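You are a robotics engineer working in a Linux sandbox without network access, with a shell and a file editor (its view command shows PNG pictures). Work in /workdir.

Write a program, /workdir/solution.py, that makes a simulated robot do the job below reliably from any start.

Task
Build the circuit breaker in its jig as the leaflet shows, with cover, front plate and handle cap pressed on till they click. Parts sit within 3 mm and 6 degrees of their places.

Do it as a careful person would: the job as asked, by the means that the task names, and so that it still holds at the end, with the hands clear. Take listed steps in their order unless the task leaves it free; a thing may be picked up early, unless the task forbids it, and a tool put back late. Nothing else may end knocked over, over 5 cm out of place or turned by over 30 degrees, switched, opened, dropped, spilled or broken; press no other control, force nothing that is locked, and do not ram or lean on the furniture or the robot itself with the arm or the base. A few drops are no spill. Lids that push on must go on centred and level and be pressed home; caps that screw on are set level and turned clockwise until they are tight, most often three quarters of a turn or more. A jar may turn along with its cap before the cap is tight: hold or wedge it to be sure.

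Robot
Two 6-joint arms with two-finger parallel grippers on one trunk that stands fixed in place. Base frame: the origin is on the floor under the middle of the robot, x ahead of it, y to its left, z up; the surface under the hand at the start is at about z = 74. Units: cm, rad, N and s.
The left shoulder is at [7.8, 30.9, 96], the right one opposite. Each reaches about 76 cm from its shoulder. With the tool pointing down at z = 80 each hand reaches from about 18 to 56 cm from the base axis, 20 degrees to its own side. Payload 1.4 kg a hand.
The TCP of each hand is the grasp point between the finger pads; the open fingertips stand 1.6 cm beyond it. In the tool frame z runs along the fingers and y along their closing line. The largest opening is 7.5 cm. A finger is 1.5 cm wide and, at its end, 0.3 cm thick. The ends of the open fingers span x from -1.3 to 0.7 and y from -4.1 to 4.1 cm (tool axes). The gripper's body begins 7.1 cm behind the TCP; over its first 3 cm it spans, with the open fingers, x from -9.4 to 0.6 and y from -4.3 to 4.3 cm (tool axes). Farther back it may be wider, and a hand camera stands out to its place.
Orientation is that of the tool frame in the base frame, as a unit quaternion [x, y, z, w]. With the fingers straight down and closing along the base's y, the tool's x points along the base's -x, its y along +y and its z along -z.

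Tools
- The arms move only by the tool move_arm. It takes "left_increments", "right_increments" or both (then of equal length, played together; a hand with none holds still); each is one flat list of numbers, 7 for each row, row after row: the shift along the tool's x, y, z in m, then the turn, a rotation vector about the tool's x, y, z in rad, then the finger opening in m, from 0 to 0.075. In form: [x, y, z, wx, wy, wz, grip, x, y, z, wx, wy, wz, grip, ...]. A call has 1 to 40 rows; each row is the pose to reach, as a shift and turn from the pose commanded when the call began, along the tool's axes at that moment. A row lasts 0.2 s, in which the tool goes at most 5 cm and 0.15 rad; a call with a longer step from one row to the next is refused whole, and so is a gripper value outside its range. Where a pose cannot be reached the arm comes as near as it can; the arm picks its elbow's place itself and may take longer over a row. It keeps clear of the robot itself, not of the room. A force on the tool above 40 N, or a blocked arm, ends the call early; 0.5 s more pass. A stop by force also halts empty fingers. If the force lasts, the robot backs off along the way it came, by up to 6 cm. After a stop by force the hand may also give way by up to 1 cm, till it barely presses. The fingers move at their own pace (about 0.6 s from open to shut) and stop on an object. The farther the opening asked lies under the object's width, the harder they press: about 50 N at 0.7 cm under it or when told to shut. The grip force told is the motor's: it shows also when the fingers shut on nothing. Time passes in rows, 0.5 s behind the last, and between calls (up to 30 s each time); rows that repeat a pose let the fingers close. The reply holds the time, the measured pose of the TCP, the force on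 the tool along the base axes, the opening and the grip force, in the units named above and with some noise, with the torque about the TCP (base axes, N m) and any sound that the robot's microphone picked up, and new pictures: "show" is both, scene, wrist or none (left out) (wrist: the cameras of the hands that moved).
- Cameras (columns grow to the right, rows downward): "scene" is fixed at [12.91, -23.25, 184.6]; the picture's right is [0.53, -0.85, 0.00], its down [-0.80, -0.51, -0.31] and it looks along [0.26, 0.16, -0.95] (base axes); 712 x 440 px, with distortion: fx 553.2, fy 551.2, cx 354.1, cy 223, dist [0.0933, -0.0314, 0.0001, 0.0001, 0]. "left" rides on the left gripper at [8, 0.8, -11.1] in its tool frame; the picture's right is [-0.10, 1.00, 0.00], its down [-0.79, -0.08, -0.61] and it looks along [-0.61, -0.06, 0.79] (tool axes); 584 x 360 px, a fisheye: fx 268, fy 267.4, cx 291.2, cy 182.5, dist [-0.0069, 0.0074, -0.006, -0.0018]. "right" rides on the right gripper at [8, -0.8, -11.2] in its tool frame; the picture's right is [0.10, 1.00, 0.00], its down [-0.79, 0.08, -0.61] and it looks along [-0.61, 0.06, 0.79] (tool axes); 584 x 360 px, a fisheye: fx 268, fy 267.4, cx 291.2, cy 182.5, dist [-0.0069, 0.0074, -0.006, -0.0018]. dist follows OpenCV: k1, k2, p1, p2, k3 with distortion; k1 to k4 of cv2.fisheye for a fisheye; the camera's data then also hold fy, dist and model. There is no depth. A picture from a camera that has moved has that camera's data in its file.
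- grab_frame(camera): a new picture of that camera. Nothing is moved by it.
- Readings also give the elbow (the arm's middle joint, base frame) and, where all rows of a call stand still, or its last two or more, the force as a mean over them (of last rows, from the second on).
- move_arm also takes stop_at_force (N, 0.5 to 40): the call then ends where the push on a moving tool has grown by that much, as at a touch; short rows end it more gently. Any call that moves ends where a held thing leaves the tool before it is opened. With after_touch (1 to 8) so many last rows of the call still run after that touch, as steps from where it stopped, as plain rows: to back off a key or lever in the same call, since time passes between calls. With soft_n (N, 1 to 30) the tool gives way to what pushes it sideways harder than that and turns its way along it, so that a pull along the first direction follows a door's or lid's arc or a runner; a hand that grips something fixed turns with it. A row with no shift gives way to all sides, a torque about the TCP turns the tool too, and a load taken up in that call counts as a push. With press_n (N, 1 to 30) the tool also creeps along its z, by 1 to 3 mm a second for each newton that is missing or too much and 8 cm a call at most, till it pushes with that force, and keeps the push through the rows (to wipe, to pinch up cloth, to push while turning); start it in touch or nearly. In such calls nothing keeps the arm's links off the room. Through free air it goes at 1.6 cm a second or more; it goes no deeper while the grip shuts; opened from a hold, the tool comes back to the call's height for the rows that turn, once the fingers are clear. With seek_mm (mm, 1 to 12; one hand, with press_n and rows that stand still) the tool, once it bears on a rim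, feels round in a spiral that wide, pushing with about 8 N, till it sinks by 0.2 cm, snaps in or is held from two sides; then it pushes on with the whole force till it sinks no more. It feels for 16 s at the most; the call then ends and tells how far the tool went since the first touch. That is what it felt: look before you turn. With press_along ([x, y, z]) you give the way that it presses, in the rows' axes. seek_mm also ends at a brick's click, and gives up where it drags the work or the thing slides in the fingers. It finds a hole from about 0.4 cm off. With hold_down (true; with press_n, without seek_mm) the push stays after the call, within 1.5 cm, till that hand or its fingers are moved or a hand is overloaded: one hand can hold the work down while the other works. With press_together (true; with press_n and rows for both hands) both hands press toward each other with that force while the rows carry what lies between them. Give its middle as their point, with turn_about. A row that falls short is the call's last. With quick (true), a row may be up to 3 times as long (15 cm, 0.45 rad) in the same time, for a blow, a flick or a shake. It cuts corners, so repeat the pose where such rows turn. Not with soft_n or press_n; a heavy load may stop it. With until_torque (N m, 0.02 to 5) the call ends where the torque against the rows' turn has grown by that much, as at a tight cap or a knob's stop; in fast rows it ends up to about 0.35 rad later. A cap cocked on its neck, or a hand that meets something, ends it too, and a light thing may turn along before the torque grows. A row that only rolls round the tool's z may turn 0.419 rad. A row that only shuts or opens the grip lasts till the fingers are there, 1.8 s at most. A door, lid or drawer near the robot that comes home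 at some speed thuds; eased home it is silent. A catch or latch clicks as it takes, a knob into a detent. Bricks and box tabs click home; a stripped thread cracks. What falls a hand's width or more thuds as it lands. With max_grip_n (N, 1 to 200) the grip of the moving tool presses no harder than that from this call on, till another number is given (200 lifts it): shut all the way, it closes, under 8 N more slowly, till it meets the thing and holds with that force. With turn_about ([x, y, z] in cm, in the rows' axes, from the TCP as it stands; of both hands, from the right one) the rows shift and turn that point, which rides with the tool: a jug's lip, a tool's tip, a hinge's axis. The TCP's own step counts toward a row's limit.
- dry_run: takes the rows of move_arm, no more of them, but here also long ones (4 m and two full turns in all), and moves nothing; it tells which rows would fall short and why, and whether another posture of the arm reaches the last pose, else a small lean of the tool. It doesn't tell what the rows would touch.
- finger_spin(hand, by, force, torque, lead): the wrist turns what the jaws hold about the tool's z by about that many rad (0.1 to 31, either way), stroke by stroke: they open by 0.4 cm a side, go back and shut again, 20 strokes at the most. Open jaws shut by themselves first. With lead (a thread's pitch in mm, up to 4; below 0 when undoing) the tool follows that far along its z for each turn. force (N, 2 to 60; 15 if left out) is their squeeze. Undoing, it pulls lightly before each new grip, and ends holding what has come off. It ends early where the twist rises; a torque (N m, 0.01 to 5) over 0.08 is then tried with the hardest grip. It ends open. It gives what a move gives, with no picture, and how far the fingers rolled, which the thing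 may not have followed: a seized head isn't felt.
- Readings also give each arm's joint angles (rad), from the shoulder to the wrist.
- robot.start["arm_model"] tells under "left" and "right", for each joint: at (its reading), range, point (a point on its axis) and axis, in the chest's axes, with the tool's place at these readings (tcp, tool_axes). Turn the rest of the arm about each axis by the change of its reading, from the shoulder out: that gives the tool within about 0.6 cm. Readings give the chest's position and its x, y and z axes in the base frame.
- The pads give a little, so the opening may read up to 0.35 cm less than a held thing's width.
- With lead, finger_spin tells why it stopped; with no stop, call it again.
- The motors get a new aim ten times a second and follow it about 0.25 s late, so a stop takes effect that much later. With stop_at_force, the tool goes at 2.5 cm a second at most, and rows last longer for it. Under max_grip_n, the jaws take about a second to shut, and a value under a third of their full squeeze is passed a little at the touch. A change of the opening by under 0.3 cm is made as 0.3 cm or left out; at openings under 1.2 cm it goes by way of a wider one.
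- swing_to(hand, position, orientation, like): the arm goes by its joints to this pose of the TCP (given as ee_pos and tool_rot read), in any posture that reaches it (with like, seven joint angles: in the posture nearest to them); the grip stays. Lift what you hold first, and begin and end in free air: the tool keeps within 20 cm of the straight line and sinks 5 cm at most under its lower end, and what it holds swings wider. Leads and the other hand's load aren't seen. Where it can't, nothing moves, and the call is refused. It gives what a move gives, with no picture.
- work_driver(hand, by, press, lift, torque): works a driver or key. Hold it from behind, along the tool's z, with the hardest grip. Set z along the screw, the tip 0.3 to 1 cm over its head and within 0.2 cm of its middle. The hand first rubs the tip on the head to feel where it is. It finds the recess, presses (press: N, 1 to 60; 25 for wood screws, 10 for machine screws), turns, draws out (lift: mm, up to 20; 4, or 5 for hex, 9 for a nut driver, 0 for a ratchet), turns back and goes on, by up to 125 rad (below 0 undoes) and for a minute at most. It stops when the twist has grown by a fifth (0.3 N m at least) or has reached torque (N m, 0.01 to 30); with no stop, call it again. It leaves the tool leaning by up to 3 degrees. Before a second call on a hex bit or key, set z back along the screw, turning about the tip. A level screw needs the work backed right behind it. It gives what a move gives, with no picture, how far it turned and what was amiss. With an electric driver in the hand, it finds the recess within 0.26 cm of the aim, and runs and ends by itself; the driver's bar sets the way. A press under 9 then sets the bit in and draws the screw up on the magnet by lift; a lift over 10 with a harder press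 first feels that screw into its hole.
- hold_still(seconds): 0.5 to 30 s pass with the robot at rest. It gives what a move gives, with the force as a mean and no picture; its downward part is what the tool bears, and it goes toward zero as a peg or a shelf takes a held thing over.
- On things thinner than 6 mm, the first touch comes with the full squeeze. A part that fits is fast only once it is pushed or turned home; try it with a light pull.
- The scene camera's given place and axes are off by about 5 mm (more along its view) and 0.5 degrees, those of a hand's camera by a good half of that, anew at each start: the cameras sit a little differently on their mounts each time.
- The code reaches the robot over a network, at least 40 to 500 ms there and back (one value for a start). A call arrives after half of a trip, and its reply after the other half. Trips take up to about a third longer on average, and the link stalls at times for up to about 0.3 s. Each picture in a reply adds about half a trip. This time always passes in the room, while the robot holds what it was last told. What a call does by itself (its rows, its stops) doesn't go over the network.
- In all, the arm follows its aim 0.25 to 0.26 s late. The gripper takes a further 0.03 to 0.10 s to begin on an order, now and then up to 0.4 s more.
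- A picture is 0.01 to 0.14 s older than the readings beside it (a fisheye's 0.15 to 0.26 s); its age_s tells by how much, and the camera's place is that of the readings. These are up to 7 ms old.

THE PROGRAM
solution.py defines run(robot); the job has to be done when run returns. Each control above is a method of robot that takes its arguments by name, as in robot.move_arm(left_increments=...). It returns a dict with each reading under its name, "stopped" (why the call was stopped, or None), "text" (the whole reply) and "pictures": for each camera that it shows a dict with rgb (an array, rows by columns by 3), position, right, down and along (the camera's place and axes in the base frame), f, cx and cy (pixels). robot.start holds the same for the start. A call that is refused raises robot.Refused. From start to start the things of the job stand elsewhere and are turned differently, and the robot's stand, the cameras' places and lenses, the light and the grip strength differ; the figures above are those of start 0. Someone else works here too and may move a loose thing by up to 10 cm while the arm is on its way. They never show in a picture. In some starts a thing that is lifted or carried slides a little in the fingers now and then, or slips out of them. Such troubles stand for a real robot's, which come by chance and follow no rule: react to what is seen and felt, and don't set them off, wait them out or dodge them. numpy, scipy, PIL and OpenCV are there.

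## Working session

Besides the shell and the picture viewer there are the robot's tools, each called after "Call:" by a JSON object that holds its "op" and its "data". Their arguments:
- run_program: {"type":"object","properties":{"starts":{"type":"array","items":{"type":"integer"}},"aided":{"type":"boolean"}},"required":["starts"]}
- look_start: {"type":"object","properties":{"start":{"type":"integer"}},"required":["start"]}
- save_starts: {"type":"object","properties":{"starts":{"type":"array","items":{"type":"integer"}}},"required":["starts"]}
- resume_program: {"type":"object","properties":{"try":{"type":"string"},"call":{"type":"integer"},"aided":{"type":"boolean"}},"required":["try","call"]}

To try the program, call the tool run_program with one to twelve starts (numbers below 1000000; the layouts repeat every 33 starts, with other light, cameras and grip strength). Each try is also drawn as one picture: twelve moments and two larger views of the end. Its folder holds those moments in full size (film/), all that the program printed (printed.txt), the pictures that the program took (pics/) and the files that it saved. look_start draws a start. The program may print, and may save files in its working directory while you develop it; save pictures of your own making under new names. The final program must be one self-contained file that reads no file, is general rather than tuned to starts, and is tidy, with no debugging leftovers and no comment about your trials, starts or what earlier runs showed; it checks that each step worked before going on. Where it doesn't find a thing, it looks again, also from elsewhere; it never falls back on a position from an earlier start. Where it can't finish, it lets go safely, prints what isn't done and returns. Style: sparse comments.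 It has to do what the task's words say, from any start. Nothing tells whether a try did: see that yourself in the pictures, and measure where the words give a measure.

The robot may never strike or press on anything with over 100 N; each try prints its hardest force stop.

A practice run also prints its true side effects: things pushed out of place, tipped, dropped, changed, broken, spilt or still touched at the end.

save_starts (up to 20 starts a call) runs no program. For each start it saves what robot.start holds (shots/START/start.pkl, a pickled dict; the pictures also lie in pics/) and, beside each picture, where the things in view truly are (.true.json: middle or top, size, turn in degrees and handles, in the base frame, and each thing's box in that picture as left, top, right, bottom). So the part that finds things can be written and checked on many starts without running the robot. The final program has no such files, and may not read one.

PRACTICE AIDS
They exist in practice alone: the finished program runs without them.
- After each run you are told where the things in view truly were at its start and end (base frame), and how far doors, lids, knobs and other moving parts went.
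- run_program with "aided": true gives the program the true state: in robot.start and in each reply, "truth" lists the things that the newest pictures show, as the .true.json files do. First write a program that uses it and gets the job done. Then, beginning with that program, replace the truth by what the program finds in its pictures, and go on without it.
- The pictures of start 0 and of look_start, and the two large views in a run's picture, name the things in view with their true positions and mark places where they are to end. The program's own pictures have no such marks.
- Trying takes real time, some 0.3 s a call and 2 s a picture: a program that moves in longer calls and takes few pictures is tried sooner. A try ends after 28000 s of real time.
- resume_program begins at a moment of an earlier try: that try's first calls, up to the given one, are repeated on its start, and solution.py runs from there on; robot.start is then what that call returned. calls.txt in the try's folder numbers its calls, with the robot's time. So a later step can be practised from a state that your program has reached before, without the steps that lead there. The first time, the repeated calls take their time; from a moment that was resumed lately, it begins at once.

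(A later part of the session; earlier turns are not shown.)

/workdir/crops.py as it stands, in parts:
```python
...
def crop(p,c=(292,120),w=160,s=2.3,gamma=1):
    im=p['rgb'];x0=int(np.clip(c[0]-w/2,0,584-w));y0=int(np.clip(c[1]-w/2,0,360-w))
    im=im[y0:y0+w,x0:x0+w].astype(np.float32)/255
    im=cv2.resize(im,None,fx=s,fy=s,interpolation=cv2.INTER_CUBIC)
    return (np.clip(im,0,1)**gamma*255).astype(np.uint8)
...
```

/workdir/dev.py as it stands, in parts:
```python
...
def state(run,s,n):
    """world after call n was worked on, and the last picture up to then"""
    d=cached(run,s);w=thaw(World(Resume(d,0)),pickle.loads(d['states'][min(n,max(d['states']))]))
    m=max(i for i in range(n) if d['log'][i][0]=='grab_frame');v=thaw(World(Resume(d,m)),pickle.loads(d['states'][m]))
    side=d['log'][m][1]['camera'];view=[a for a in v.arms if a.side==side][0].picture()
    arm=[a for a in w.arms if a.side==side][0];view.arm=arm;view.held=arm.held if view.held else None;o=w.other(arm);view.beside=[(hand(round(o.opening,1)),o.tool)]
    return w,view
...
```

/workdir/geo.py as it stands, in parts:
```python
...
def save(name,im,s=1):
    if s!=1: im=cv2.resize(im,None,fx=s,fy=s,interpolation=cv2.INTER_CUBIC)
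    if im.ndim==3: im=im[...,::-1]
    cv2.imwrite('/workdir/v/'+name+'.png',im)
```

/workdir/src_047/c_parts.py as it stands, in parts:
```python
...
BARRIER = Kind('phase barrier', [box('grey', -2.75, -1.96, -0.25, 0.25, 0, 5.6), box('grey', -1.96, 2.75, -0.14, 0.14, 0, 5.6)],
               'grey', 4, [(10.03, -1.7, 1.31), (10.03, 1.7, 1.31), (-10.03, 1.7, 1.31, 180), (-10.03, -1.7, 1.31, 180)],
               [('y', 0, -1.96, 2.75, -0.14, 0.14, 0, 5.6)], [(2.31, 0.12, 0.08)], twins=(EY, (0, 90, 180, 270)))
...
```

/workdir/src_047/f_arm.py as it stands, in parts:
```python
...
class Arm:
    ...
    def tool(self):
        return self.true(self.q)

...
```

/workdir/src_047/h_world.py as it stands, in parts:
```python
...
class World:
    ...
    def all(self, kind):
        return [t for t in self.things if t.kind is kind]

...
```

Call:
{"op": "run_program", "data": {"starts": [217,218,219,220,221,222,223,224,225,226,228,229]}}

```text
start 217: the program ran to its end; ended at 1175 s after 550 calls; force stops 0; side effects: none; picture: runs/047_start217/film.png
truly, at the start (base frame, cm): fixed contact middle [50.9, 33.1, 75.7], turned -142.0 degrees; splitter pack middle [23.6, -3.0, 76.0], turned 0.0 degrees; trip unit middle [53.8, -34.7, 76.2], turned -15.0 degrees; fixed contact middle [41.3, 18.5, 75.7], turned 177.0 degrees; splitter pack middle [31.0, 39.4, 76.0], turned -158.0 degrees; trip unit middle [41.1, -29.2, 76.2], turned 131.0 degrees; fixed contact middle [54.1, 24.4, 75.7], turned -51.0 degrees; splitter pack middle [24.1, 11.0, 76.0], turned -178.0 degrees; trip unit middle [49.3, -23.2, 76.2], turned 157.0 degrees; contact crossbar middle [42.6, 42.7, 75.3], turned 79.0 degrees; toggle mechanism middle [36.9, 17.0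, 77.8], turned -6.0 degrees; alarm switch middle [27.2, -11.5, 75.1], turned -150.0 degrees; shunt release middle [54.5, -43.4, 75.1], turned 116.0 degrees; phase barrier middle [36.1, 29.0, 77.3], turned 0.0 degrees; phase barrier middle [38.7, 29.0, 77.3], turned 0.0 degrees; phase barrier middle [41.3, 29.0, 77.3], turned 0.0 degrees
truly, at the end (base frame, cm): trip unit middle [34.6, -5.1, 77.5], turned -90.0 degrees; fixed contact middle [45.2, -8.5, 77.0], turned -90.0 degrees; trip unit middle [34.6, -1.7, 77.5], turned -90.0 degrees; trip unit middle [34.6, -8.4, 77.5], turned -90.0 degrees; phase barrier middle [50.1, -6.7, 78.0], turned -90.0 degrees; phase barrier middle [30.0, -3.3, 78.0], turned 90.0 degrees; phase barrier middle [30.0, -6.7, 78.0], turned 90.0 degrees; phase barrier middle [50.1, -3.3, 78.0], turned -90.0 degrees; vented cover middle [40.0, -5.0, 79.3], turned -90.0 degrees; front plate middle [40.0, -5.0, 81.1], turned -90.0 degrees; handle cap middle [40.1, -5.1, 83.1], turned 90.0 degrees
The circuit breaker is built.
calls 550 pictures 140 real 1653 cpu 117 MB 272

start 218: the program ran to its end; ended at 1514 s after 685 calls; force stops 0; side effects: none; picture: runs/047_start218/film.png
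truly, at the start (base frame, cm): fixed contact middle [59.9, -2.8, 75.7], turned -58.0 degrees; splitter pack middle [30.2, -0.5, 76.0], turned 11.0 degrees; trip unit middle [54.9, -48.0, 76.2], turned -55.0 degrees; fixed contact middle [53.3, 13.3, 75.7], turned -102.0 degrees; splitter pack middle [31.0, 27.2, 76.0], turned -65.0 degrees; trip unit middle [58.6, -30.7, 76.2], turned -113.0 degrees; fixed contact middle [51.1, 39.5, 75.7], turned -36.0 degrees; splitter pack middle [54.8, 24.0, 76.0], turned -86.0 degrees; trip unit middle [58.8, -24.5, 76.2], turned 71.0 degrees; contact crossbar middle [31.3, 39.5, 75.3], turned 117.0 degrees; toggle mechanism middle [36.2, 13.2, 77.8], turned -44.0 degrees; alarm switch middle [47.4, -37.6, 75.1], turned -82.0 degrees; shunt release middle [57.9, -10.8, 75.1], turned -91.0 degrees; phase barrier middle [41.1, 29.0, 77.3], turned 0.0 degrees; phase barrier middle [43.7, 29.0, 77.3], turned 0.0 degrees; phase barrier middle [46.3, 29.0, 77.3], turned 0.0 degrees
truly, at the end (base frame, cm): fixed contact middle [50.2, -8.5, 77.0], turned -90.0 degrees; trip unit middle [39.6, -8.4, 77.5], turned -89.0 degrees; fixed contact middle [50.2, -5.0, 77.0], turned -90.0 degrees; trip unit middle [39.6, -4.9, 77.5], turned -90.0 degrees; fixed contact middle [50.2, -1.7, 77.0], turned -90.0 degrees; trip unit middle [39.6, -1.7, 77.5], turned -90.0 degrees; phase barrier middle [35.0, -3.3, 78.0], turned 90.0 degrees; phase barrier middle [55.1, -3.3, 78.0], turned -90.0 degrees; phase barrier middle [35.0, -6.7, 78.0], turned -90.0 degrees; phase barrier middle [55.1, -6.8, 78.0], turned -90.0 degrees; vented cover middle [45.0, -5.0, 79.3], turned -90.0 degrees; front plate middle [45.0, -5.0, 81.1], turned -89.0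 degrees; handle cap middle [44.9, -5.1, 83.1], turned 90.0 degrees
454 TROUBLE the phase barrier sits badly in the fingers
461 TROUBLE the phase barrier sits badly in the fingers
The circuit breaker is built.
calls 685 pictures 172 real 2062 cpu 129 MB 271

start 219: the program ran to its end; ended at 2132 s after 884 calls; force stops 0; side effects: none; picture: runs/047_start219/film.png
truly, at the start (base frame, cm): fixed contact middle [57.2, 13.3, 75.7], turned 35.0 degrees; splitter pack middle [61.9, -8.1, 76.0], turned 81.0 degrees; trip unit middle [43.2, -45.6, 76.2], turned 178.0 degrees; fixed contact middle [53.9, -25.3, 75.7], turned 168.0 degrees; splitter pack middle [39.9, 8.6, 76.0], turned 63.0 degrees; trip unit middle [36.5, -54.9, 76.2], turned -76.0 degrees; fixed contact middle [36.1, 30.5, 75.7], turned 18.0 degrees; splitter pack middle [62.5, 5.9, 76.0], turned 70.0 degrees; trip unit middle [53.7, -41.2, 76.2], turned -129.0 degrees; contact crossbar middle [28.2, 14.5, 75.3], turned 31.0 degrees; toggle mechanism middle [42.7, 15.4, 77.8], turned -81.0 degrees; alarm switch middle [28.8, -22.3, 75.1], turned 150.0 degrees; shunt release middle [70.0, -24.5, 75.1], turned 161.0 degrees; phase barrier middle [41.1, 24.0, 77.3], turned 0.0 degrees; phase barrier middle [43.7, 24.0, 77.3], turned 0.0 degrees; phase barrier middle [46.3, 24.0, 77.3], turned 0.0 degrees
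truly, at the end (base frame, cm): fixed contact middle [50.2, -13.4, 77.0], turned -90.0 degrees; trip unit middle [39.6, -6.6, 77.5], turned -90.0 degrees; trip unit middle [39.6, -9.9, 77.5], turned -91.0 degrees; trip unit middle [39.6, -13.5, 77.5], turned -89.0 degrees; phase barrier middle [55.1, -11.7, 78.0], turned -90.0 degrees; phase barrier middle [35.0, -8.3, 78.0], turned 90.0 degrees; phase barrier middle [35.0, -11.7, 78.0], turned 90.0 degrees; vented cover middle [45.0, -10.0, 79.3], turned -90.0 degrees; front plate middle [45.0, -10.0, 81.1], turned -90.0 degrees
116 TROUBLE the fixed contact slipped out of the fingers
164 TROUBLE the fingers do not get down round the fixed contact
188 TROUBLE the fingers do not get down round the fixed contact
470 TROUBLE something stands next to the shunt release
487 TROUBLE something stands next to the shunt release
788 TROUBLE the phase barrier does not go in
The circuit breaker is built.
calls 884 pictures 259 real 2493 cpu 241 MB 297

start 220: the program ran to its end; ended at 1953 s after 695 calls; force stops 0; side effects: none; picture: runs/047_start220/film.png
truly, at the start (base frame, cm): fixed contact middle [34.9, -5.8, 75.7], turned 171.0 degrees; splitter pack middle [53.4, 11.4, 76.0], turned -82.0 degrees; trip unit middle [65.4, -13.3, 76.2], turned -23.0 degrees; fixed contact middle [65.2, -2.7, 75.7], turned 133.0 degrees; splitter pack middle [57.0, 17.4, 76.0], turned -176.0 degrees; trip unit middle [50.2, -46.4, 76.2], turned -32.0 degrees; fixed contact middle [65.1, 5.3, 75.7], turned 40.0 degrees; splitter pack middle [58.9, 11.2, 76.0], turned 7.0 degrees; trip unit middle [61.8, -42.1, 76.2], turned 131.0 degrees; contact crossbar middle [42.1, 13.1, 75.3], turned 128.0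 degrees; toggle mechanism middle [51.4, 41.7, 77.8], turned 144.0 degrees; alarm switch middle [62.3, -22.8, 75.1], turned -153.0 degrees; shunt release middle [44.7, -32.0, 75.1], turned 91.0 degrees; phase barrier middle [46.1, 29.0, 77.3], turned 0.0 degrees; phase barrier middle [48.7, 29.0, 77.3], turned 0.0 degrees; phase barrier middle [51.3, 29.0, 77.3], turned 0.0 degrees
truly, at the end (base frame, cm): fixed contact middle [55.2, -4.9, 77.0], turned -90.0 degrees; trip unit middle [44.5, -8.4, 77.5], turned -90.0 degrees; fixed contact middle [55.2, -1.5, 77.0], turned -90.0 degrees; trip unit middle [44.5, -4.9, 77.5], turned -90.0 degrees; fixed contact middle [55.2, -8.3, 77.0], turned -90.0 degrees; trip unit middle [44.6, -1.6, 77.5], turned -90.0 degrees; toggle mechanism middle [49.8, -4.9, 79.0], turned -90.0 degrees; phase barrier middle [60.1, -6.6, 78.0], turned -90.0 degrees; phase barrier middle [40.0, -3.3, 78.0], turned 90.0 degrees; phase barrier middle [60.1, -3.3, 78.0], turned -90.0 degrees; phase barrier middle [40.0, -6.7, 78.0], turned 90.0 degrees; vented cover middle [50.0, -5.0, 79.3], turned -90.0 degrees; front plate middle [50.0, -5.0, 81.1], turned -90.0 degrees; handle cap middle [50.0, -4.9, 83.1], turned 90.0 degrees
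259 TROUBLE the trip unit slipped out of the fingers
516 TROUBLE something stands next to the handle cap
539 TROUBLE something stands next to the handle cap
The circuit breaker is built.
calls 695 pictures 179 real 2313 cpu 167 MB 281

start 221: the program ran to its end; ended at 1188 s after 487 calls; force stops 0; side effects: none; picture: runs/047_start221/film.png
truly, at the start (base frame, cm): fixed contact middle [51.6, 19.3, 75.7], turned -176.0 degrees; splitter pack middle [26.8, -12.0, 76.0], turned 27.0 degrees; trip unit middle [54.5, -23.3, 76.2], turned 38.0 degrees; fixed contact middle [48.2, 8.7, 75.7], turned 99.0 degrees; splitter pack middle [37.2, 35.4, 76.0], turned -21.0 degrees; trip unit middle [52.3, -34.2, 76.2], turned -73.0 degrees; fixed contact middle [28.0, 34.0, 75.7], turned 67.0 degrees; splitter pack middle [52.6, 1.6, 76.0], turned -143.0 degrees; trip unit middle [38.0, -43.2, 76.2], turned 8.0 degrees; contact crossbar middle [32.5, 5.2, 75.3], turned -4.0 degrees; toggle mechanism middle [28.7, 17.0, 77.8], turned -19.0 degrees; alarm switch middle [40.8, -49.2, 75.1], turned -38.0 degrees; shunt release middle [31.0, -55.4, 75.1], turned -52.0 degrees; phase barrier middle [36.1, 24.0, 77.3], turned 0.0 degrees; phase barrier middle [38.7, 24.0, 77.3], turned 0.0 degrees; phase barrier middle [41.3, 24.0, 77.3], turned 0.0 degrees
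truly, at the end (base frame, cm): trip unit middle [34.6, -13.4, 77.5], turned -90.0 degrees; trip unit middle [34.5, -9.9, 77.5], turned -90.0 degrees; trip unit middle [34.5, -6.6, 77.5], turned -90.0 degrees; phase barrier middle [29.9, -8.3, 78.0], turned 90.0 degrees; phase barrier middle [29.9, -11.7, 78.0], turned 90.0 degrees; vented cover middle [40.0, -10.0, 79.3], turned -90.0 degrees; front plate middle [40.0, -10.0, 81.1], turned -90.0 degrees; handle cap middle [39.9, -10.0, 83.1], turned -90.0 degrees
The circuit breaker is built.
calls 487 pictures 119 real 1603 cpu 102 MB 268

start 222: the program ran to its end; ended at 1696 s after 630 calls; force stops 0; side effects: none; picture: runs/047_start222/film.png
truly, at the start (base frame, cm): fixed contact middle [55.5, 18.1, 75.7], turned 59.0 degrees; splitter pack middle [54.8, 36.4, 76.0], turned -133.0 degrees; trip unit middle [56.5, -32.6, 76.2], turned -162.0 degrees; fixed contact middle [28.5, 31.3, 75.7], turned 128.0 degrees; splitter pack middle [61.0, 4.9, 76.0], turned 160.0 degrees; trip unit middle [57.0, -46.2, 76.2], turned -169.0 degrees; fixed contact middle [62.8, 20.6, 75.7], turned 130.0 degrees; splitter pack middle [46.9, 37.4, 76.0], turned 128.0 degrees; trip unit middle [55.3, -17.5, 76.2], turned 82.0 degrees; contact crossbar middle [31.5, 12.7, 75.3], turned -113.0 degrees; toggle mechanism middle [40.6, 17.8, 77.8], turned 99.0 degrees; alarm switch middle [48.3, -19.9, 75.1], turned 168.0 degrees; shunt release middle [31.6, 3.5, 75.1], turned 40.0 degrees; phase barrier middle [41.1, 29.0, 77.3], turned 0.0 degrees; phase barrier middle [43.7, 29.0, 77.3], turned 0.0 degrees; phase barrier middle [46.3, 29.0, 77.3], turned 0.0 degrees
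truly, at the end (base frame, cm): trip unit middle [39.6, -5.0, 77.5], turned -90.0 degrees; fixed contact middle [50.2, -1.6, 77.0], turned -90.0 degrees; trip unit middle [39.6, -8.4, 77.5], turned -90.0 degrees; trip unit middle [39.6, -1.6, 77.5], turned -90.0 degrees; phase barrier middle [35.0, -3.3, 78.0], turned 90.0 degrees; phase barrier middle [35.0, -6.7, 78.0], turned 90.0 degrees; phase barrier middle [55.1, -3.3, 78.0], turned -90.0 degrees; phase barrier middle [55.1, -6.7, 78.0], turned -90.0 degrees; vented cover middle [45.0, -5.0, 79.3], turned -90.0 degrees; front plate middle [45.0, -5.0, 81.1], turned -89.0 degrees; handle cap middle [45.0, -5.0, 83.1], turned 91.0 degrees
93 TROUBLE something stands next to the fixed contact
114 TROUBLE something stands next to the fixed contact
138 TROUBLE the fixed contact slipped out of the fingers
191 TROUBLE the splitter pack is not where it was
The circuit breaker is built.
calls 630 pictures 168 real 2053 cpu 146 MB 273

start 223: the program ran to its end; ended at 1276 s after 494 calls; force stops 0; side effects: none; picture: runs/047_start223/film.png
truly, at the start (base frame, cm): fixed contact middle [55.3, 5.6, 75.7], turned -107.0 degrees; splitter pack middle [38.2, 22.3, 76.0], turned 88.0 degrees; trip unit middle [51.2, -18.6, 76.2], turned 147.0 degrees; fixed contact middle [26.9, 12.8, 75.7], turned 156.0 degrees; splitter pack middle [24.2, -3.8, 76.0], turned 20.0 degrees; trip unit middle [51.2, -38.8, 76.2], turned 14.0 degrees; fixed contact middle [23.2, 3.9, 75.7], turned -31.0 degrees; splitter pack middle [44.8, 41.1, 76.0], turned -94.0 degrees; trip unit middle [52.9, -31.2, 76.2], turned 24.0 degrees; contact crossbar middle [36.6, 13.3, 75.3], turned 154.0 degrees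; toggle mechanism middle [51.8, 24.5, 77.8], turned -65.0 degrees; alarm switch middle [43.9, -47.6, 75.1], turned 73.0 degrees; shunt release middle [23.9, -11.9, 75.1], turned 4.0 degrees; phase barrier middle [36.1, 29.0, 77.3], turned 0.0 degrees; phase barrier middle [38.7, 29.0, 77.3], turned 0.0 degrees; phase barrier middle [41.3, 29.0, 77.3], turned 0.0 degrees
truly, at the end (base frame, cm): fixed contact middle [45.2, -8.5, 77.0], turned -90.0 degrees; trip unit middle [34.6, -8.5, 77.5], turned -90.0 degrees; fixed contact middle [45.2, -1.7, 77.0], turned -91.0 degrees; trip unit middle [34.6, -5.1, 77.5], turned -90.0 degrees; fixed contact middle [45.2, -5.1, 77.0], turned -90.0 degrees; trip unit middle [34.6, -1.6, 77.5], turned -90.0 degrees; phase barrier middle [30.0, -3.3, 78.0], turned 90.0 degrees; phase barrier middle [30.0, -6.7, 78.0], turned 90.0 degrees; phase barrier middle [50.1, -3.4, 78.0], turned -90.0 degrees; phase barrier middle [50.1, -6.8, 78.0], turned -90.0 degrees; vented cover middle [40.0, -5.0, 79.3], turned -90.0 degrees; front plate middle [40.0, -5.0, 81.1], turned -90.0 degrees; handle cap middle [40.1, -5.1, 83.1], turned 91.0 degrees
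The circuit breaker is built.
calls 494 pictures 122 real 1740 cpu 106 MB 271

start 224: the program ran to its end; ended at 1191 s after 495 calls; force stops 0; side effects: none; picture: runs/047_start224/film.png
truly, at the start (base frame, cm): fixed contact middle [43.0, 1.6, 75.7], turned -83.0 degrees; splitter pack middle [43.6, -25.3, 76.0], turned -141.0 degrees; trip unit middle [51.9, -22.1, 76.2], turned -95.0 degrees; fixed contact middle [39.8, 8.8, 75.7], turned 19.0 degrees; splitter pack middle [45.6, 6.7, 76.0], turned 169.0 degrees; trip unit middle [43.8, -33.1, 76.2], turned 44.0 degrees; fixed contact middle [25.5, -12.3, 75.7], turned -149.0 degrees; splitter pack middle [52.7, 8.9, 76.0], turned -17.0 degrees; trip unit middle [32.6, -54.3, 76.2], turned 172.0 degrees; contact crossbar middle [29.8, 5.7, 75.3], turned -23.0 degrees; toggle mechanism middle [36.8, 32.5, 77.8], turned -116.0 degrees; alarm switch middle [39.6, -49.1, 75.1], turned -170.0 degrees; shunt release middle [52.6, -45.2, 75.1], turned 95.0 degrees; phase barrier middle [36.1, 24.0, 77.3], turned 0.0 degrees; phase barrier middle [38.7, 24.0, 77.3], turned 0.0 degrees; phase barrier middle [41.3, 24.0, 77.3], turned 0.0 degrees
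truly, at the end (base frame, cm): fixed contact middle [45.2, -6.7, 77.0], turned -90.0 degrees; trip unit middle [34.5, -6.6, 77.5], turned -90.0 degrees; fixed contact middle [45.2, -13.4, 77.0], turned -89.0 degrees; trip unit middle [34.6, -13.4, 77.5], turned -90.0 degrees; fixed contact middle [45.2, -10.1, 77.0], turned -90.0 degrees; trip unit middle [34.6, -10.1, 77.5], turned -90.0 degrees; phase barrier middle [50.1, -11.7, 78.0], turned -90.0 degrees; phase barrier middle [30.0, -8.3, 78.0], turned 90.0 degrees; phase barrier middle [30.0, -11.8, 78.0], turned 90.0 degrees; phase barrier middle [50.1, -8.4, 78.0], turned -90.0 degrees; vented cover middle [40.0, -10.0, 79.3], turned -90.0 degrees; front plate middle [40.0, -10.0, 81.1], turned -89.0 degrees; handle cap middle [39.9, -10.0, 83.1], turned -90.0 degrees
The circuit breaker is built.
calls 495 pictures 117 real 1679 cpu 106 MB 273

start 225: the program ran to its end; ended at 1371 s after 565 calls; force stops 0; side effects: none; picture: runs/047_start225/film.png
truly, at the start (base frame, cm): fixed contact middle [66.9, 13.6, 75.7], turned 25.0 degrees; splitter pack middle [55.9, 29.5, 76.0], turned 22.0 degrees; trip unit middle [53.1, -35.5, 76.2], turned 158.0 degrees; fixed contact middle [52.1, 6.6, 75.7], turned -123.0 degrees; splitter pack middle [58.3, -2.2, 76.0], turned -132.0 degrees; trip unit middle [58.3, -13.3, 76.2], turned 25.0 degrees; fixed contact middle [55.2, 21.3, 75.7], turned 78.0 degrees; splitter pack middle [47.3, 12.5, 76.0], turned 119.0 degrees; trip unit middle [59.5, -33.2, 76.2], turned -165.0 degrees; contact crossbar middle [35.2, 5.8, 75.3], turned 69.0 degrees; toggle mechanism middle [29.3, 15.6, 77.8], turned 177.0 degrees; alarm switch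 middle [60.1, -43.3, 75.1], turned -117.0 degrees; shunt release middle [30.7, -10.9, 75.1], turned 107.0 degrees; phase barrier middle [41.1, 24.0, 77.3], turned 0.0 degrees; phase barrier middle [43.7, 24.0, 77.3], turned 0.0 degrees; phase barrier middle [46.3, 24.0, 77.3], turned 0.0 degrees
truly, at the end (base frame, cm): fixed contact middle [50.2, -13.4, 77.0], turned -90.0 degrees; trip unit middle [39.6, -9.9, 77.5], turned -90.0 degrees; fixed contact middle [50.2, -9.9, 77.0], turned -89.0 degrees; trip unit middle [39.6, -13.4, 77.5], turned -89.0 degrees; fixed contact middle [50.2, -6.5, 77.0], turned -90.0 degrees; trip unit middle [39.6, -6.6, 77.5], turned -90.0 degrees; toggle mechanism middle [44.7, -10.0, 79.0], turned -90.0 degrees; phase barrier middle [55.1, -11.6, 78.0], turned -90.0 degrees; phase barrier middle [35.0, -8.3, 78.0], turned 90.0 degrees; phase barrier middle [35.0, -11.7, 78.0], turned 90.0 degrees; phase barrier middle [55.1, -8.2, 78.0], turned -90.0 degrees; vented cover middle [45.0, -10.0, 79.3], turned -90.0 degrees; front plate middle [45.0, -10.0, 81.1], turned -90.0 degrees; handle cap middle [45.0, -10.0, 83.1], turned 90.0 degrees
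156 TROUBLE the splitter pack is not where it was
The circuit breaker is built.
calls 565 pictures 142 real 1833 cpu 122 MB 259

start 226: the program ran to its end; ended at 1800 s after 735 calls; force stops 0; side effects: none; picture: runs/047_start226/film.png
truly, at the start (base frame, cm): fixed contact middle [35.9, -13.8, 75.7], turned -106.0 degrees; splitter pack middle [48.4, 16.9, 76.0], turned -99.0 degrees; trip unit middle [57.0, -23.1, 76.2], turned 138.0 degrees; fixed contact middle [35.6, 3.5, 75.7], turned 108.0 degrees; splitter pack middle [35.4, 17.6, 76.0], turned 119.0 degrees; trip unit middle [60.0, -49.4, 76.2], turned 106.0 degrees; fixed contact middle [53.1, 37.6, 75.7], turned 134.0 degrees; splitter pack middle [61.7, 23.8, 76.0], turned 47.0 degrees; trip unit middle [64.8, -6.4, 76.2], turned -5.0 degrees; contact crossbar middle [51.3, 6.1, 75.3], turned -173.0 degrees; toggle mechanism middle [60.4, 4.4, 77.8], turned -178.0 degrees; alarm switch middle [58.6, -43.2, 75.1], turned 37.0 degrees; shunt release middle [63.8, -22.8, 75.1], turned -140.0 degrees; phase barrier middle [46.1, 24.0, 77.3], turned 0.0 degrees; phase barrier middle [48.7, 24.0, 77.3], turned 0.0 degrees; phase barrier middle [51.3, 24.0, 77.3], turned 0.0 degrees
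truly, at the end (base frame, cm): fixed contact middle [55.2, -10.0, 77.0], turned -91.0 degrees; trip unit middle [44.5, -9.9, 77.5], turned -90.0 degrees; fixed contact middle [55.2, -6.6, 77.0], turned -90.0 degrees; trip unit middle [44.5, -6.6, 77.5], turned -91.0 degrees; fixed contact middle [55.2, -13.3, 77.0], turned -90.0 degrees; trip unit middle [44.6, -13.3, 77.5], turned -90.0 degrees; phase barrier middle [60.1, -11.6, 78.0], turned -90.0 degrees; phase barrier middle [60.1, -8.2, 78.0], turned -90.0 degrees; phase barrier middle [40.0, -8.3, 78.0], turned 90.0 degrees; phase barrier middle [40.0, -11.7, 78.0], turned 90.0 degrees; vented cover middle [50.0, -10.0, 79.3], turned -90.0 degrees; front plate middle [50.0, -10.0, 81.1], turned -90.0 degrees; handle cap middle [49.9, -10.0, 83.1], turned 91.0 degrees
91 TROUBLE the fixed contact sits badly in the fingers
129 TROUBLE the fixed contact is not where it was
191 TROUBLE the splitter pack slipped out of the fingers
475 TROUBLE the cover slipped out of the fingers
The circuit breaker is built.
calls 735 pictures 183 real 2252 cpu 175 MB 275

start 228: the program ran to its end; ended at 1339 s after 577 calls; force stops 0; side effects: none; picture: runs/047_start228/film.png
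truly, at the start (base frame, cm): fixed contact middle [59.2, 5.6, 75.7], turned -19.0 degrees; splitter pack middle [63.0, -28.6, 76.0], turned 112.0 degrees; trip unit middle [63.1, -34.9, 76.2], turned -165.0 degrees; fixed contact middle [35.6, -19.2, 75.7], turned 119.0 degrees; splitter pack middle [36.9, 4.5, 76.0], turned -109.0 degrees; trip unit middle [52.4, -49.0, 76.2], turned 165.0 degrees; fixed contact middle [58.2, -1.9, 75.7], turned 180.0 degrees; splitter pack middle [37.4, 26.1, 76.0], turned -42.0 degrees; trip unit middle [61.7, -45.2, 76.2], turned -98.0 degrees; contact crossbar middle [36.0, -8.2, 75.3], turned -71.0 degrees; toggle mechanism middle [61.5, 19.1, 77.8], turned -89.0 degrees; alarm switch middle [33.4, -24.7, 75.1], turned 121.0 degrees; shunt release middle [37.0, -41.8, 75.1], turned 3.0 degrees; phase barrier middle [46.1, 19.0, 77.3], turned 0.0 degrees; phase barrier middle [48.7, 19.0, 77.3], turned 0.0 degrees; phase barrier middle [51.3, 19.0, 77.3], turned 0.0 degrees
truly, at the end (base frame, cm): fixed contact middle [55.2, -18.4, 77.0], turned -90.0 degrees; trip unit middle [44.6, -18.4, 77.5], turned -91.0 degrees; fixed contact middle [55.2, -15.0, 77.0], turned -90.0 degrees; trip unit middle [44.6, -15.0, 77.5], turned -90.0 degrees; fixed contact middle [55.2, -11.6, 77.0], turned -90.0 degrees; trip unit middle [44.6, -11.6, 77.5], turned -90.0 degrees; phase barrier middle [60.1, -16.6, 78.0], turned -90.0 degrees; phase barrier middle [60.1, -13.2, 78.0], turned -90.0 degrees; phase barrier middle [40.0, -13.3, 78.0], turned 90.0 degrees; phase barrier middle [40.0, -16.7, 78.0], turned 90.0 degrees; vented cover middle [50.0, -15.0, 79.3], turned -90.0 degrees; front plate middle [50.0, -15.0, 81.1],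 turned -90.0 degrees; handle cap middle [49.9, -15.0, 83.1], turned 90.0 degrees
278 TROUBLE the spot for the toggle mechanism is not free
303 TROUBLE the spot for the toggle mechanism is not free
The circuit breaker is built.
calls 577 pictures 145 real 1825 cpu 125 MB 271

start 229: the program ran to its end; ended at 1470 s after 689 calls; force stops 0; side effects: none; picture: runs/047_start229/film.png
truly, at the start (base frame, cm): fixed contact middle [53.1, -0.3, 75.7], turned -22.0 degrees; splitter pack middle [32.9, 2.7, 76.0], turned 55.0 degrees; trip unit middle [55.0, -15.2, 76.2], turned 127.0 degrees; fixed contact middle [41.3, 9.0, 75.7], turned 53.0 degrees; splitter pack middle [53.1, -6.6, 76.0], turned -25.0 degrees; trip unit middle [29.7, -27.5, 76.2], turned -83.0 degrees; fixed contact middle [25.1, -15.6, 75.7], turned -7.0 degrees; splitter pack middle [38.6, 2.2, 76.0], turned 169.0 degrees; trip unit middle [45.0, -38.6, 76.2], turned -180.0 degrees; contact crossbar middle [30.4, 11.3, 75.3], turned -36.0 degrees; toggle mechanism middle [48.4, 15.6, 77.8], turned -21.0 degrees; alarm switch middle [23.7, -28.1, 75.1], turned -98.0 degrees; shunt release middle [37.6, -52.1, 75.1], turned -91.0 degrees; phase barrier middle [36.1, 24.0, 77.3], turned 0.0 degrees; phase barrier middle [38.7, 24.0, 77.3], turned 0.0 degrees; phase barrier middle [41.3, 24.0, 77.3], turned 0.0 degrees
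truly, at the end (base frame, cm): fixed contact middle [45.2, -13.4, 77.0], turned -90.0 degrees; trip unit middle [34.6, -13.4, 77.5], turned -90.0 degrees; fixed contact middle [45.2, -6.6, 77.0], turned -89.0 degrees; trip unit middle [34.6, -10.1, 77.5], turned -90.0 degrees; fixed contact middle [45.2, -10.0, 77.0], turned -90.0 degrees; trip unit middle [34.6, -6.6, 77.5], turned -90.0 degrees; phase barrier middle [50.1, -11.7, 78.0], turned -90.0 degrees; phase barrier middle [30.0, -8.3, 78.0], turned 90.0 degrees; phase barrier middle [30.0, -11.8, 78.0], turned 90.0 degrees; phase barrier middle [50.1, -8.3, 78.0], turned -90.0 degrees; vented cover middle [40.0, -10.0, 79.3], turned -90.0 degrees; front plate middle [40.0, -10.0, 81.1], turned -90.0 degrees; handle cap middle [40.0, -10.1, 83.1], turned -90.0 degrees
62 TROUBLE the fixed contact is not where it was
572 TROUBLE the phase barrier does not go in
The circuit breaker is built.
calls 689 pictures 178 real 2053 cpu 138 MB 273
```

```bash
cd /workdir; awk '$1>=400' runs/047_start218/say.txt | grep -v 'rehearsed\|solved\|   jig\|still \|host' | cut -c1-210 | head -120
```

```text
403    sight 1.09+0.92 [-0.88 -0.64 -0.13] -1.1
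404    at [-0.04 -0.06 -0.03] [ 0.17 -0.03 -0.17] [0.4 1.  0.9]
405    grip 1.33 of 1.30
406    held 0.76 [ 0.09 -0.05 -0.16] [ 0.01  0.03 -0.07] bias 0.51
410    peck [0.09 0.03 0.26] [-0.11  0.09 -0.09] -0.04 [0.3 1.3 4.4] False
411    peck [0.09 0.02 0.2 ] [-0.11  0.26  0.06] -0.90 [2.9 2.6 9.2] False
411    aim [-0. -0.] through 0.97 drop 0.00
412    HEARD snap None
412    pressed 20 [-1.3 -0.6 19.6] True
413    end [0.05 0.05 0.21]
416 MARK 0
416 MARK 0
416 phase barrier [10.03 -1.7   1.31] phas [50. 28.] Ly45/45=6.2
420    sight 0.52+0.55 [0.45 0.04 0.29] -1.0
421    at [ 0.02  0.05 -0.03] [ 0.15  0.23 -0.03] [ 0.6 -0.4  0.6]
422    grip 0.38 of 0.28
428    side 0.79 [-0.05  0.   -0.  ] [ 0.  -0.5  0. ]
429    peck [-0.2  -0.1   2.53] [ 0.02  0.19 -0.17] 2.56 [ 1.6 -1.1  1.6] False
430    peck [ 0.47 -0.34  2.23] [-0.56 -1.16  0.08] 0.61 [-1.4  1.6  4. ] False
430    aim [-0. -0.] through 0.00 drop 0.00
434    side 0.54 [ 0.15  0.   -0.15] [ 0.  -0.5  0. ]
435    peck [ 0.04 -0.04  2.83] [ 0.03  0.13 -0.4 ] 2.56 [0.9 0.3 0.7] False
436    peck [-0.19 -0.04  0.97] [ 0.27  0.25 -0.41] 0.61 [-1.1  1.1  0.9] False
437    peck [-0.1  -0.09 -0.09] [ 0.37  0.15 -0.36] -0.54 [ 0.8 -2.6  3.7] False
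438    peck [ 0.05  0.06 -0.1 ] [ 0.84 -0.6  -0.  ] -1.70 [-0.5 -0.4  7.5] False
438    aim [0.04 0.03] through 0.99 drop 0.00
438    end [0.13 0.13 0.  ]
442    side sits 0.33 [0.06 0.   0.1 ] [0. 3. 0.]
442 MARK 0
442 MARK 0
442 phase barrier [10.03  1.7   1.31] phas [47. 28.] Ly40/40=3.9
446    sight 0.70+0.65 [ 0.33 -0.51  0.08] 0.1
447    at [-0.02 -0.15  0.02] [ 0.23  0.37 -0.23] [ 0.4 -0.3  0.5]
448    grip 0.38 of 0.28
454    side 0.77 [-0.02  0.   -0.5 ] [0.  8.5 0. ]
454 TROUBLE the phase barrier sits badly in the fingers
454 MARK 1
454 phase barrier [10.03  1.7   1.31] phas [48. 28.] Ly40/40=3.9
461    side 0.79 [-0.06  0.    0.4 ] [ 0.  -1.5  0. ]
461 TROUBLE the phase barrier sits badly in the fingers
461 MARK 2
466    down [ 0.34 -0.    0.71] [-4.   1.1  9.2]
480    astray phase barrier 1.08 [48.24  6.53 74.25] [0.06 1.   0.02] | 1.08 [48.24  6.52 74.25] [-0.06 -1.    0.02] | 1.07 [48.24  6.52 74.25] [-0.06  1.   -0.01] | 1.06 [48.24  6.52 74.25] [ 0.06 -1.   -0.01]
480    spine [-0.5   1.16 -1.5  -2.  ]
480 phase barrier [10.03  1.7   1.31] phas [45. 28.] Ly35/35=5.0
483    sight 1.05+0.81 [-0.03 -0.15  0.14] 0.1
484    at [ 0.05  0.02 -0.03] [-0.18 -0.1  -0.06] [0.1 0.1 1.9]
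485    grip 0.41 of 0.28
491    side 0.63 [ 0.39  0.   -0.36] [0.  1.5 0. ]
492    peck [-0.01 -0.21  2.92] [-0.15  0.11 -0.06] 2.56 [ 0.8 -0.7  1. ] False
493    peck [ 0.27 -0.12  1.29] [-0.12 -0.51  0.21] 0.61 [ 0.2 -0.2  2.1] False
494    peck [ 0.29 -0.16  0.29] [-0.19 -0.78  0.06] -0.54 [ 1.8 -1.   2.8] False
495    peck [ 0.35 -0.13  0.25] [-0.15 -0.9  -0.05] -1.70 [ 1.8 -2.3  6.8] False
495    aim [-0. -0.] through 0.88 drop 0.00
498    side 0.61 [-0.3   0.    0.19] [ 0. -1.  0.]
499    peck [-0.11 -0.01  2.85] [-0.04  0.08 -0.22] 2.56 [0.3 0.9 1.3] False
500    peck [ 0.02 -0.1   1.78] [-0.15 -0.15 -0.26] 0.61 [-0.8 -0.2  5.7] False
500    aim [0.   0.04] through 0.00 drop 0.00
502    side 0.61 [ 0.15  0.   -0.15] [0. 0. 0.]
503    peck [-0.04 -0.04  2.93] [-0.32  0.07 -0.08] 2.56 [0.3 0.6 0.5] False
504    peck [ 0.09 -0.02  1.83] [-0.25 -0.29  0.07] 0.61 [ 1.6 -1.7  6.5] False
504    aim [0.07 0.03] through 0.00 drop 0.00
507    side 0.78 [ 0.    0.   -0.15] [ 0.  -0.5  0. ]
508    peck [ 0.03 -0.    2.94] [ 0.14  0.08 -0.03] 2.56 [ 1.6 -0.2  1. ] False
509    peck [ 0.16 -0.01  1.9 ] [ 0.11 -0.28  0.08] 0.61 [-0.4 -0.1  4.1] False
509    aim [0.07 0.03] through 0.00 drop 0.00
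512    side 0.79 [ 0.05  0.   -0.1 ] [ 0. -1.  0.]
513    peck [-0.1   0.13  2.47] [ 0.19  0.65 -0.14] 2.56 [ 1.  -1.2  1.1] False
514    peck [0.13 0.03 1.88] [ 0.25 -0.17  0.02] 0.61 [-1.5  0.1  4.3] False
514    aim [ 0.02 -0.05] through 0.00 drop 0.00
517    side 0.62 [ 0.3   0.   -0.19] [ 0. -1.  0.]
518    peck [ 0.12 -0.06  2.91] [-0.11  0.06 -0.01] 2.56 [ 0.1 -0.9  0.6] False
519    peck [ 0.13 -0.01  1.16] [ 0.1  -0.08  0.07] 0.61 [0.6 0.3 0.9] False
520    peck [ 0.16 -0.04  0.04] [-0.22 -0.46 -0.04] -0.54 [ 1.3 -0.3  0.8] False
521    peck [ 0.22 -0.08 -0.37] [-0.16 -0.56  0.11] -1.70 [-0.3  1.1  4.3] False
521    aim [ 0.04 -0.01] through 0.98 drop 0.00
521    end [ 0.19 -0.   -0.3 ]
526    side sits 0.84 [-0.01  0.   -0.15] [0. 4. 0.]
526 MARK 2
526 MARK 0
526 phase barrier [-10.03   1.7    1.31] phas [43. 28.] Ly0/0=0.7
530    sight 1.12+0.75 [-0.21  0.17  0.14] -0.1
531    at [0.04 0.2  0.13] [ 0.22 -0.09 -0.24] [0.1 0.5 0.5]
532    grip 0.26 of 0.28
538    side 0.62 [-0.15  0.    0.25] [ 0.  -0.5  0. ]
539    peck [0.05 0.01 2.61] [0.   0.17 0.04] 2.56 [ 0.2 -0.1  1.3] False
540    peck [0.07 0.04 1.9 ] [-0.1   0.16  0.05] 1.41 [0.5 0.4 3.6] False
541    peck [0.1  0.03 1.87] [-0.1   0.16  0.05] 0.26 [ 2.7 -2.   9.8] False
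541    aim [-0. -0.] through 0.00 drop 0.00
544    side 0.62 [0.05 0.   0.05] [0. 1. 0.]
545    peck [0.07 0.07 2.71] [-0.09  0.25 -0.03] 2.56 [0.2 0.  1.3] False
546    peck [-0.04  0.04  1.6 ] [-0.2   0.48 -0.03] 1.41 [0.3 0.2 0.4] False
547    peck [-0.04  0.04  0.36] [-0.3   0.37  0.09] 0.26 [ 0.2 -0.6  0.1] False
548    peck [ 0.01  0.04 -0.12] [-0.3   0.37 -0.02] -0.90 [ 2.7 -0.9  6. ] False
548    aim [-0.05 -0.  ] through 0.99 drop 0.00
548    end [-0.06  0.12 -0.05]
552    side sits 0.14 [0.05 0.   0.1 ] [0. 2. 0.]
556    sits 0.64 102
556    off [ 0.03  0.04 -0.09] [ 0.78  2.   -0.6 ] misfit 1.6
556 MARK 0
556 MARK 0
556 phase barrier [-10.03  -1.7    1.31] phas [48.  7.] Lx14/105>[30. -7.]=6.5 then phas [48.  7.] Ry90/10=0.0
559    at [-0.17  0.16 -0.47] [-0.16 -0.05  0.08] [-0.6 -0.4  5. ]
560    at [-0.11 -0.11 -0.47] [-0.18  0.09 -0.09] [ 2.3 -1.3  6.4]
561    at [ 0.19 -0.19 -0.54] [ 0.07  0.56 -0.65] [-1.1  2.   6.4]
562    at [-0.19  0.1  -0.45] [-0.34  0.4  -0.26] [-5.6  3.5  5.6]
564    grip 5.45 of 5.50
570    at [ 0.12 -0.11 -0.22] [ 0.1   0.26 -0.1 ] [ 0.3 -0.1  0. ]
571    grip 0.17 of 0.28
572    WEDGED 6.9 7.02
582    side 0.65 [-0.36  0.    0.12] [ 0. -5.  0.]
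583    peck [-0.2  -0.07  2.66] [-0.09 -0.13  0.22] 2.56 [0.2 0.6 0.9] False
584    peck [-0.08 -0.08  2.12] [-0.2  -0.13  0.21] 1.41 [2.  0.8 5.9] False
584    aim [-0. -0.] through 0.00 drop 0.00
587    side 0.69 [ 0.1   0.   -0.05] [ 0.  -0.5  0. ]
588    peck [-0.04 -0.14  2.6 ] [-0.32  0.25  0.21] 2.56 [-0.1  0.1  2. ] False
589    peck [-0.04 -0.12  2.1 ] [-0.43  0.13  0.2 ] 1.41 [0.9 1.2 4.8] False
589    aim [0.04 0.02] through 0.00 drop 0.00
591    side 0.68 [0.1 0.  0. ] [0. 0. 0.]
592    peck [-0.06 -0.02  2.55] [ 0.04  0.26 -0.  ] 2.56 [0.1 0.7 1.4] False
```

```bash
cd /workdir && python3 -c "
from PIL import Image
ims=[Image.open('runs/047_start%d/film.png'%s).crop((0,600,1280,1000)) for s in (219,221)]
o=Image.new('RGB',(1280,800));o.paste(ims[0],(0,0));o.paste(ims[1],(0,400));o.save('v/ends047.png')"
```

```text
(no output)
```

View /workdir/v/ends047.png

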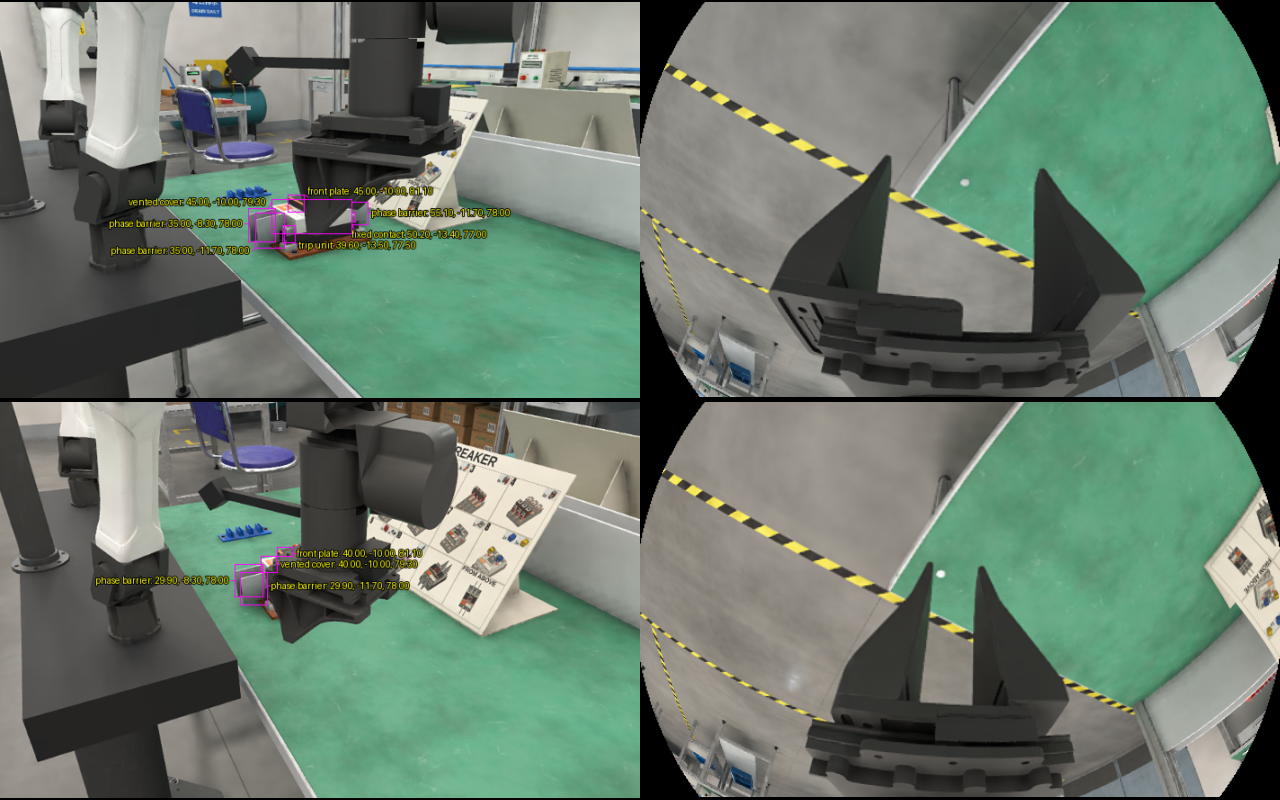

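```bash
cd /workdir && grep -n "def as_before" -A8 src/*.py; grep -n "class Thing" -A22 src/*.py | cut -d- -f3- | head -40; sed -n '/^BARRIER/,/^RACK/p' src/c_parts.py; grep -n "CAPSIZE\b.*=\|twins" src/c_parts.py; timeout 250 ./py <<'E'
import dev;from dev import *;dev.LOUD=False
for n in (466,469,481):
    w,v=state(47,218,n)
    for t in w.all(BARRIER):
        if not t.host: print(n,t.sure,t.astray);print(t.place)
    for a in w.arms:
        if a.held: print(n,'held');print(a.tool@a.held.place)
E
ls runs/047_start218/pics | awk -F_ '$1>=460 && $1<=482' | grep png | tr '\n' ' '
```

```text
src/i_find.py:298:def as_before(kind, place, before):
src/i_find.py-299-    """Barriers and splitter packs look the same upside down: gives the reading that is nearer to how the part was.
src/i_find.py-300-
src/i_find.py-301-    One that has toppled points its top the way that it went.
src/i_find.py-302-    """
src/i_find.py-303-    went = apply(place - before, kind.shape.centre) * (1, 1, 0)
src/i_find.py-304-    facing = before[:3, 1] + 0.3 * np.cross(went / (norm(went) + 1), before[:3, 0])
src/i_find.py-305-    nearness = place[:3, 1] @ facing + 3 * place[2, 2] * (kind is SPLITTER)
src/i_find.py-306-    return place @ pose(2 * kind.shape.centre * EZ) @ turn(EX, 180) if kind in (BARRIER, SPLITTER) and nearness < 0 else place
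src/h_world.py:14:class Thing:
    """A thing on the table, or one whose place is given in a host (the jig or the rack).

    sure: of its way round. astray: whether it may lie in any attitude. home: whether it sits in its host as it should;
    None while that is not known.
    """

    home, astray = True, False

    def __init__(self, kind, local, host=None, sure=False):
        self.kind, self.local, self.seat, self.host, self.sure = kind, local, local, host, sure or kind.twins is None

    @property
    def place(self):
        return self.host.place @ self.local if self.host else self.local

    @property
    def middle(self):
        return apply(self.place, self.kind.shape.centre)


class Sighting:
    """A thing's place as one picture gives it, with the weight that this has for the calibration."""
BARRIER = Kind('phase barrier', [box('grey', -2.75, -1.96, -0.25, 0.25, 0, 5.6), box('grey', -1.96, 2.75, -0.14, 0.14, 0, 5.6)],
               'grey', 4, [(10.03, -1.7, 1.31), (10.03, 1.7, 1.31), (-10.03, 1.7, 1.31, 180), (-10.03, -1.7, 1.31, 180)],
               [('y', 0, -1.96, 2.75, -0.14, 0.14, 0, 5.6)], [(2.31, 0.12, 0.08)], twins=(EY, (0, 90, 180, 270)))
SQUARE = Shape([box('grey', -2.75, 2.75, -0.16, 0.16, 0, 5.6)], plain=True)
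CAPSIZE = pose(2 * BARRIER.shape.centre * EZ) @ turn(EX, 180)
LEAFLET = Kind('leaflet', [('paper', apply(turn(EY, -60), box('paper', 0, 29.7, -21, 21, -0.3, 0)[1]))], 'paper')
STAND = Shape([box('paper', x, 19, -21, 21, 0, min(1.73 * x + 1, 26)) for x in np.arange(0, 15, 0.5)], step=99)
ORDER = [CONTACT, SPLITTER, TRIP, CROSSBAR, TOGGLE, COVER, ALARM, SHUNT, PLATE, CAP, BARRIER]
SWELL = dict(zip(ORDER + [RACK], [(-2, 22), (-5, 11), (0, -14), (14, 14), (14, 9), (5, 6), (-10, -3), (-5, -7), (0, 0), (15, 24),
                                  (10, 10), (10, 10)]))


def swell(kind, sight):
    """How much larger than it is a thing shows along that line of sight; SWELL has it in thousandths, from the side and from above."""
    return np.interp(abs(sight[2]) / norm(sight), (0.35, 0.85), SWELL.get(kind, (0, 0))) / 1000


SECTIONS = np.array([(-6.1, 0.48, -6.92, 0.34, 2.48), (-4.73, 0.51, -5.78, 0.26, 2.44),  # z, both x, both y of a finger
                     (-0.61, 0.59, -2.34, 0.02, 0.66), (1.63, 0.63, -0.47, 0, 0.31)])


def finger_at(z):
    return [np.interp(z, SECTIONS[:, 0], column) for column in SECTIONS.T[1:]]


def finger_solids(opening, paint):
    rings = [[(x, opening / 2 + y, s[0]) for x in s[1:3] for y in s[3:]] for s in SECTIONS]
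    return mirrored([(paint, np.array(a + b)) for a, b in zip(rings, rings[1:])])


PALM = [box('finger', -9.4, 0.8, -5, 5, -10, -6.1), box('finger', -7.6, -1.2, -3.2, 3.2, -26, -10)]
50:    by itself. host: the part that it goes onto. twins: (axis, angles) of the turns after which it looks much the same.
54:                 clicks=False, twins=None, label=None):
59:        self.twins = twins and np.array([middle @ turn(twins[0], a) @ inv(middle) for a in twins[1]])
110:    [(4.25, 0.55, 0.5), (3.47, 1, 0.13), (2.3, 0.1, 0.11)], drop=0.4, twins=(EZ, (0, 180)))
118:         [('xyz', 0, -1.5, 1.5, -1.1, 1.1, 0, 2.15)], [(1.23, 0.09, 0.09)], drop=0.6, host=COVER, twins=(EZ, (0, 180)), label=label)
128:           twins=(EX, (0, 90, 180, 270)))
131:               [('y', 0, -1.96, 2.75, -0.14, 0.14, 0, 5.6)], [(2.31, 0.12, 0.08)], twins=(EY, (0, 90, 180, 270)))
133:CAPSIZE = pose(2 * BARRIER.shape.centre * EZ) @ turn(EX, 180)
466 held
[[ 1.   -0.01 -0.02 48.34]
 [ 0.01  1.   -0.01  9.5 ]
 [ 0.02  0.01  1.   74.71]
 [ 0.    0.    0.    1.  ]]
469 True True
[[ 1.   -0.01  0.   48.3 ]
 [ 0.01  1.    0.    9.47]
 [ 0.    0.    1.   74.  ]
 [ 0.    0.    0.    1.  ]]
481 True False
[[ 1.    0.06  0.02 48.19]
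 [ 0.02 -0.02 -1.    9.32]
 [-0.06  1.   -0.02 74.29]
 [ 0.    0.    0.    1.  ]]
468_left.png 474_left.png 476_right.png 480_left.png 482_right.png 
```

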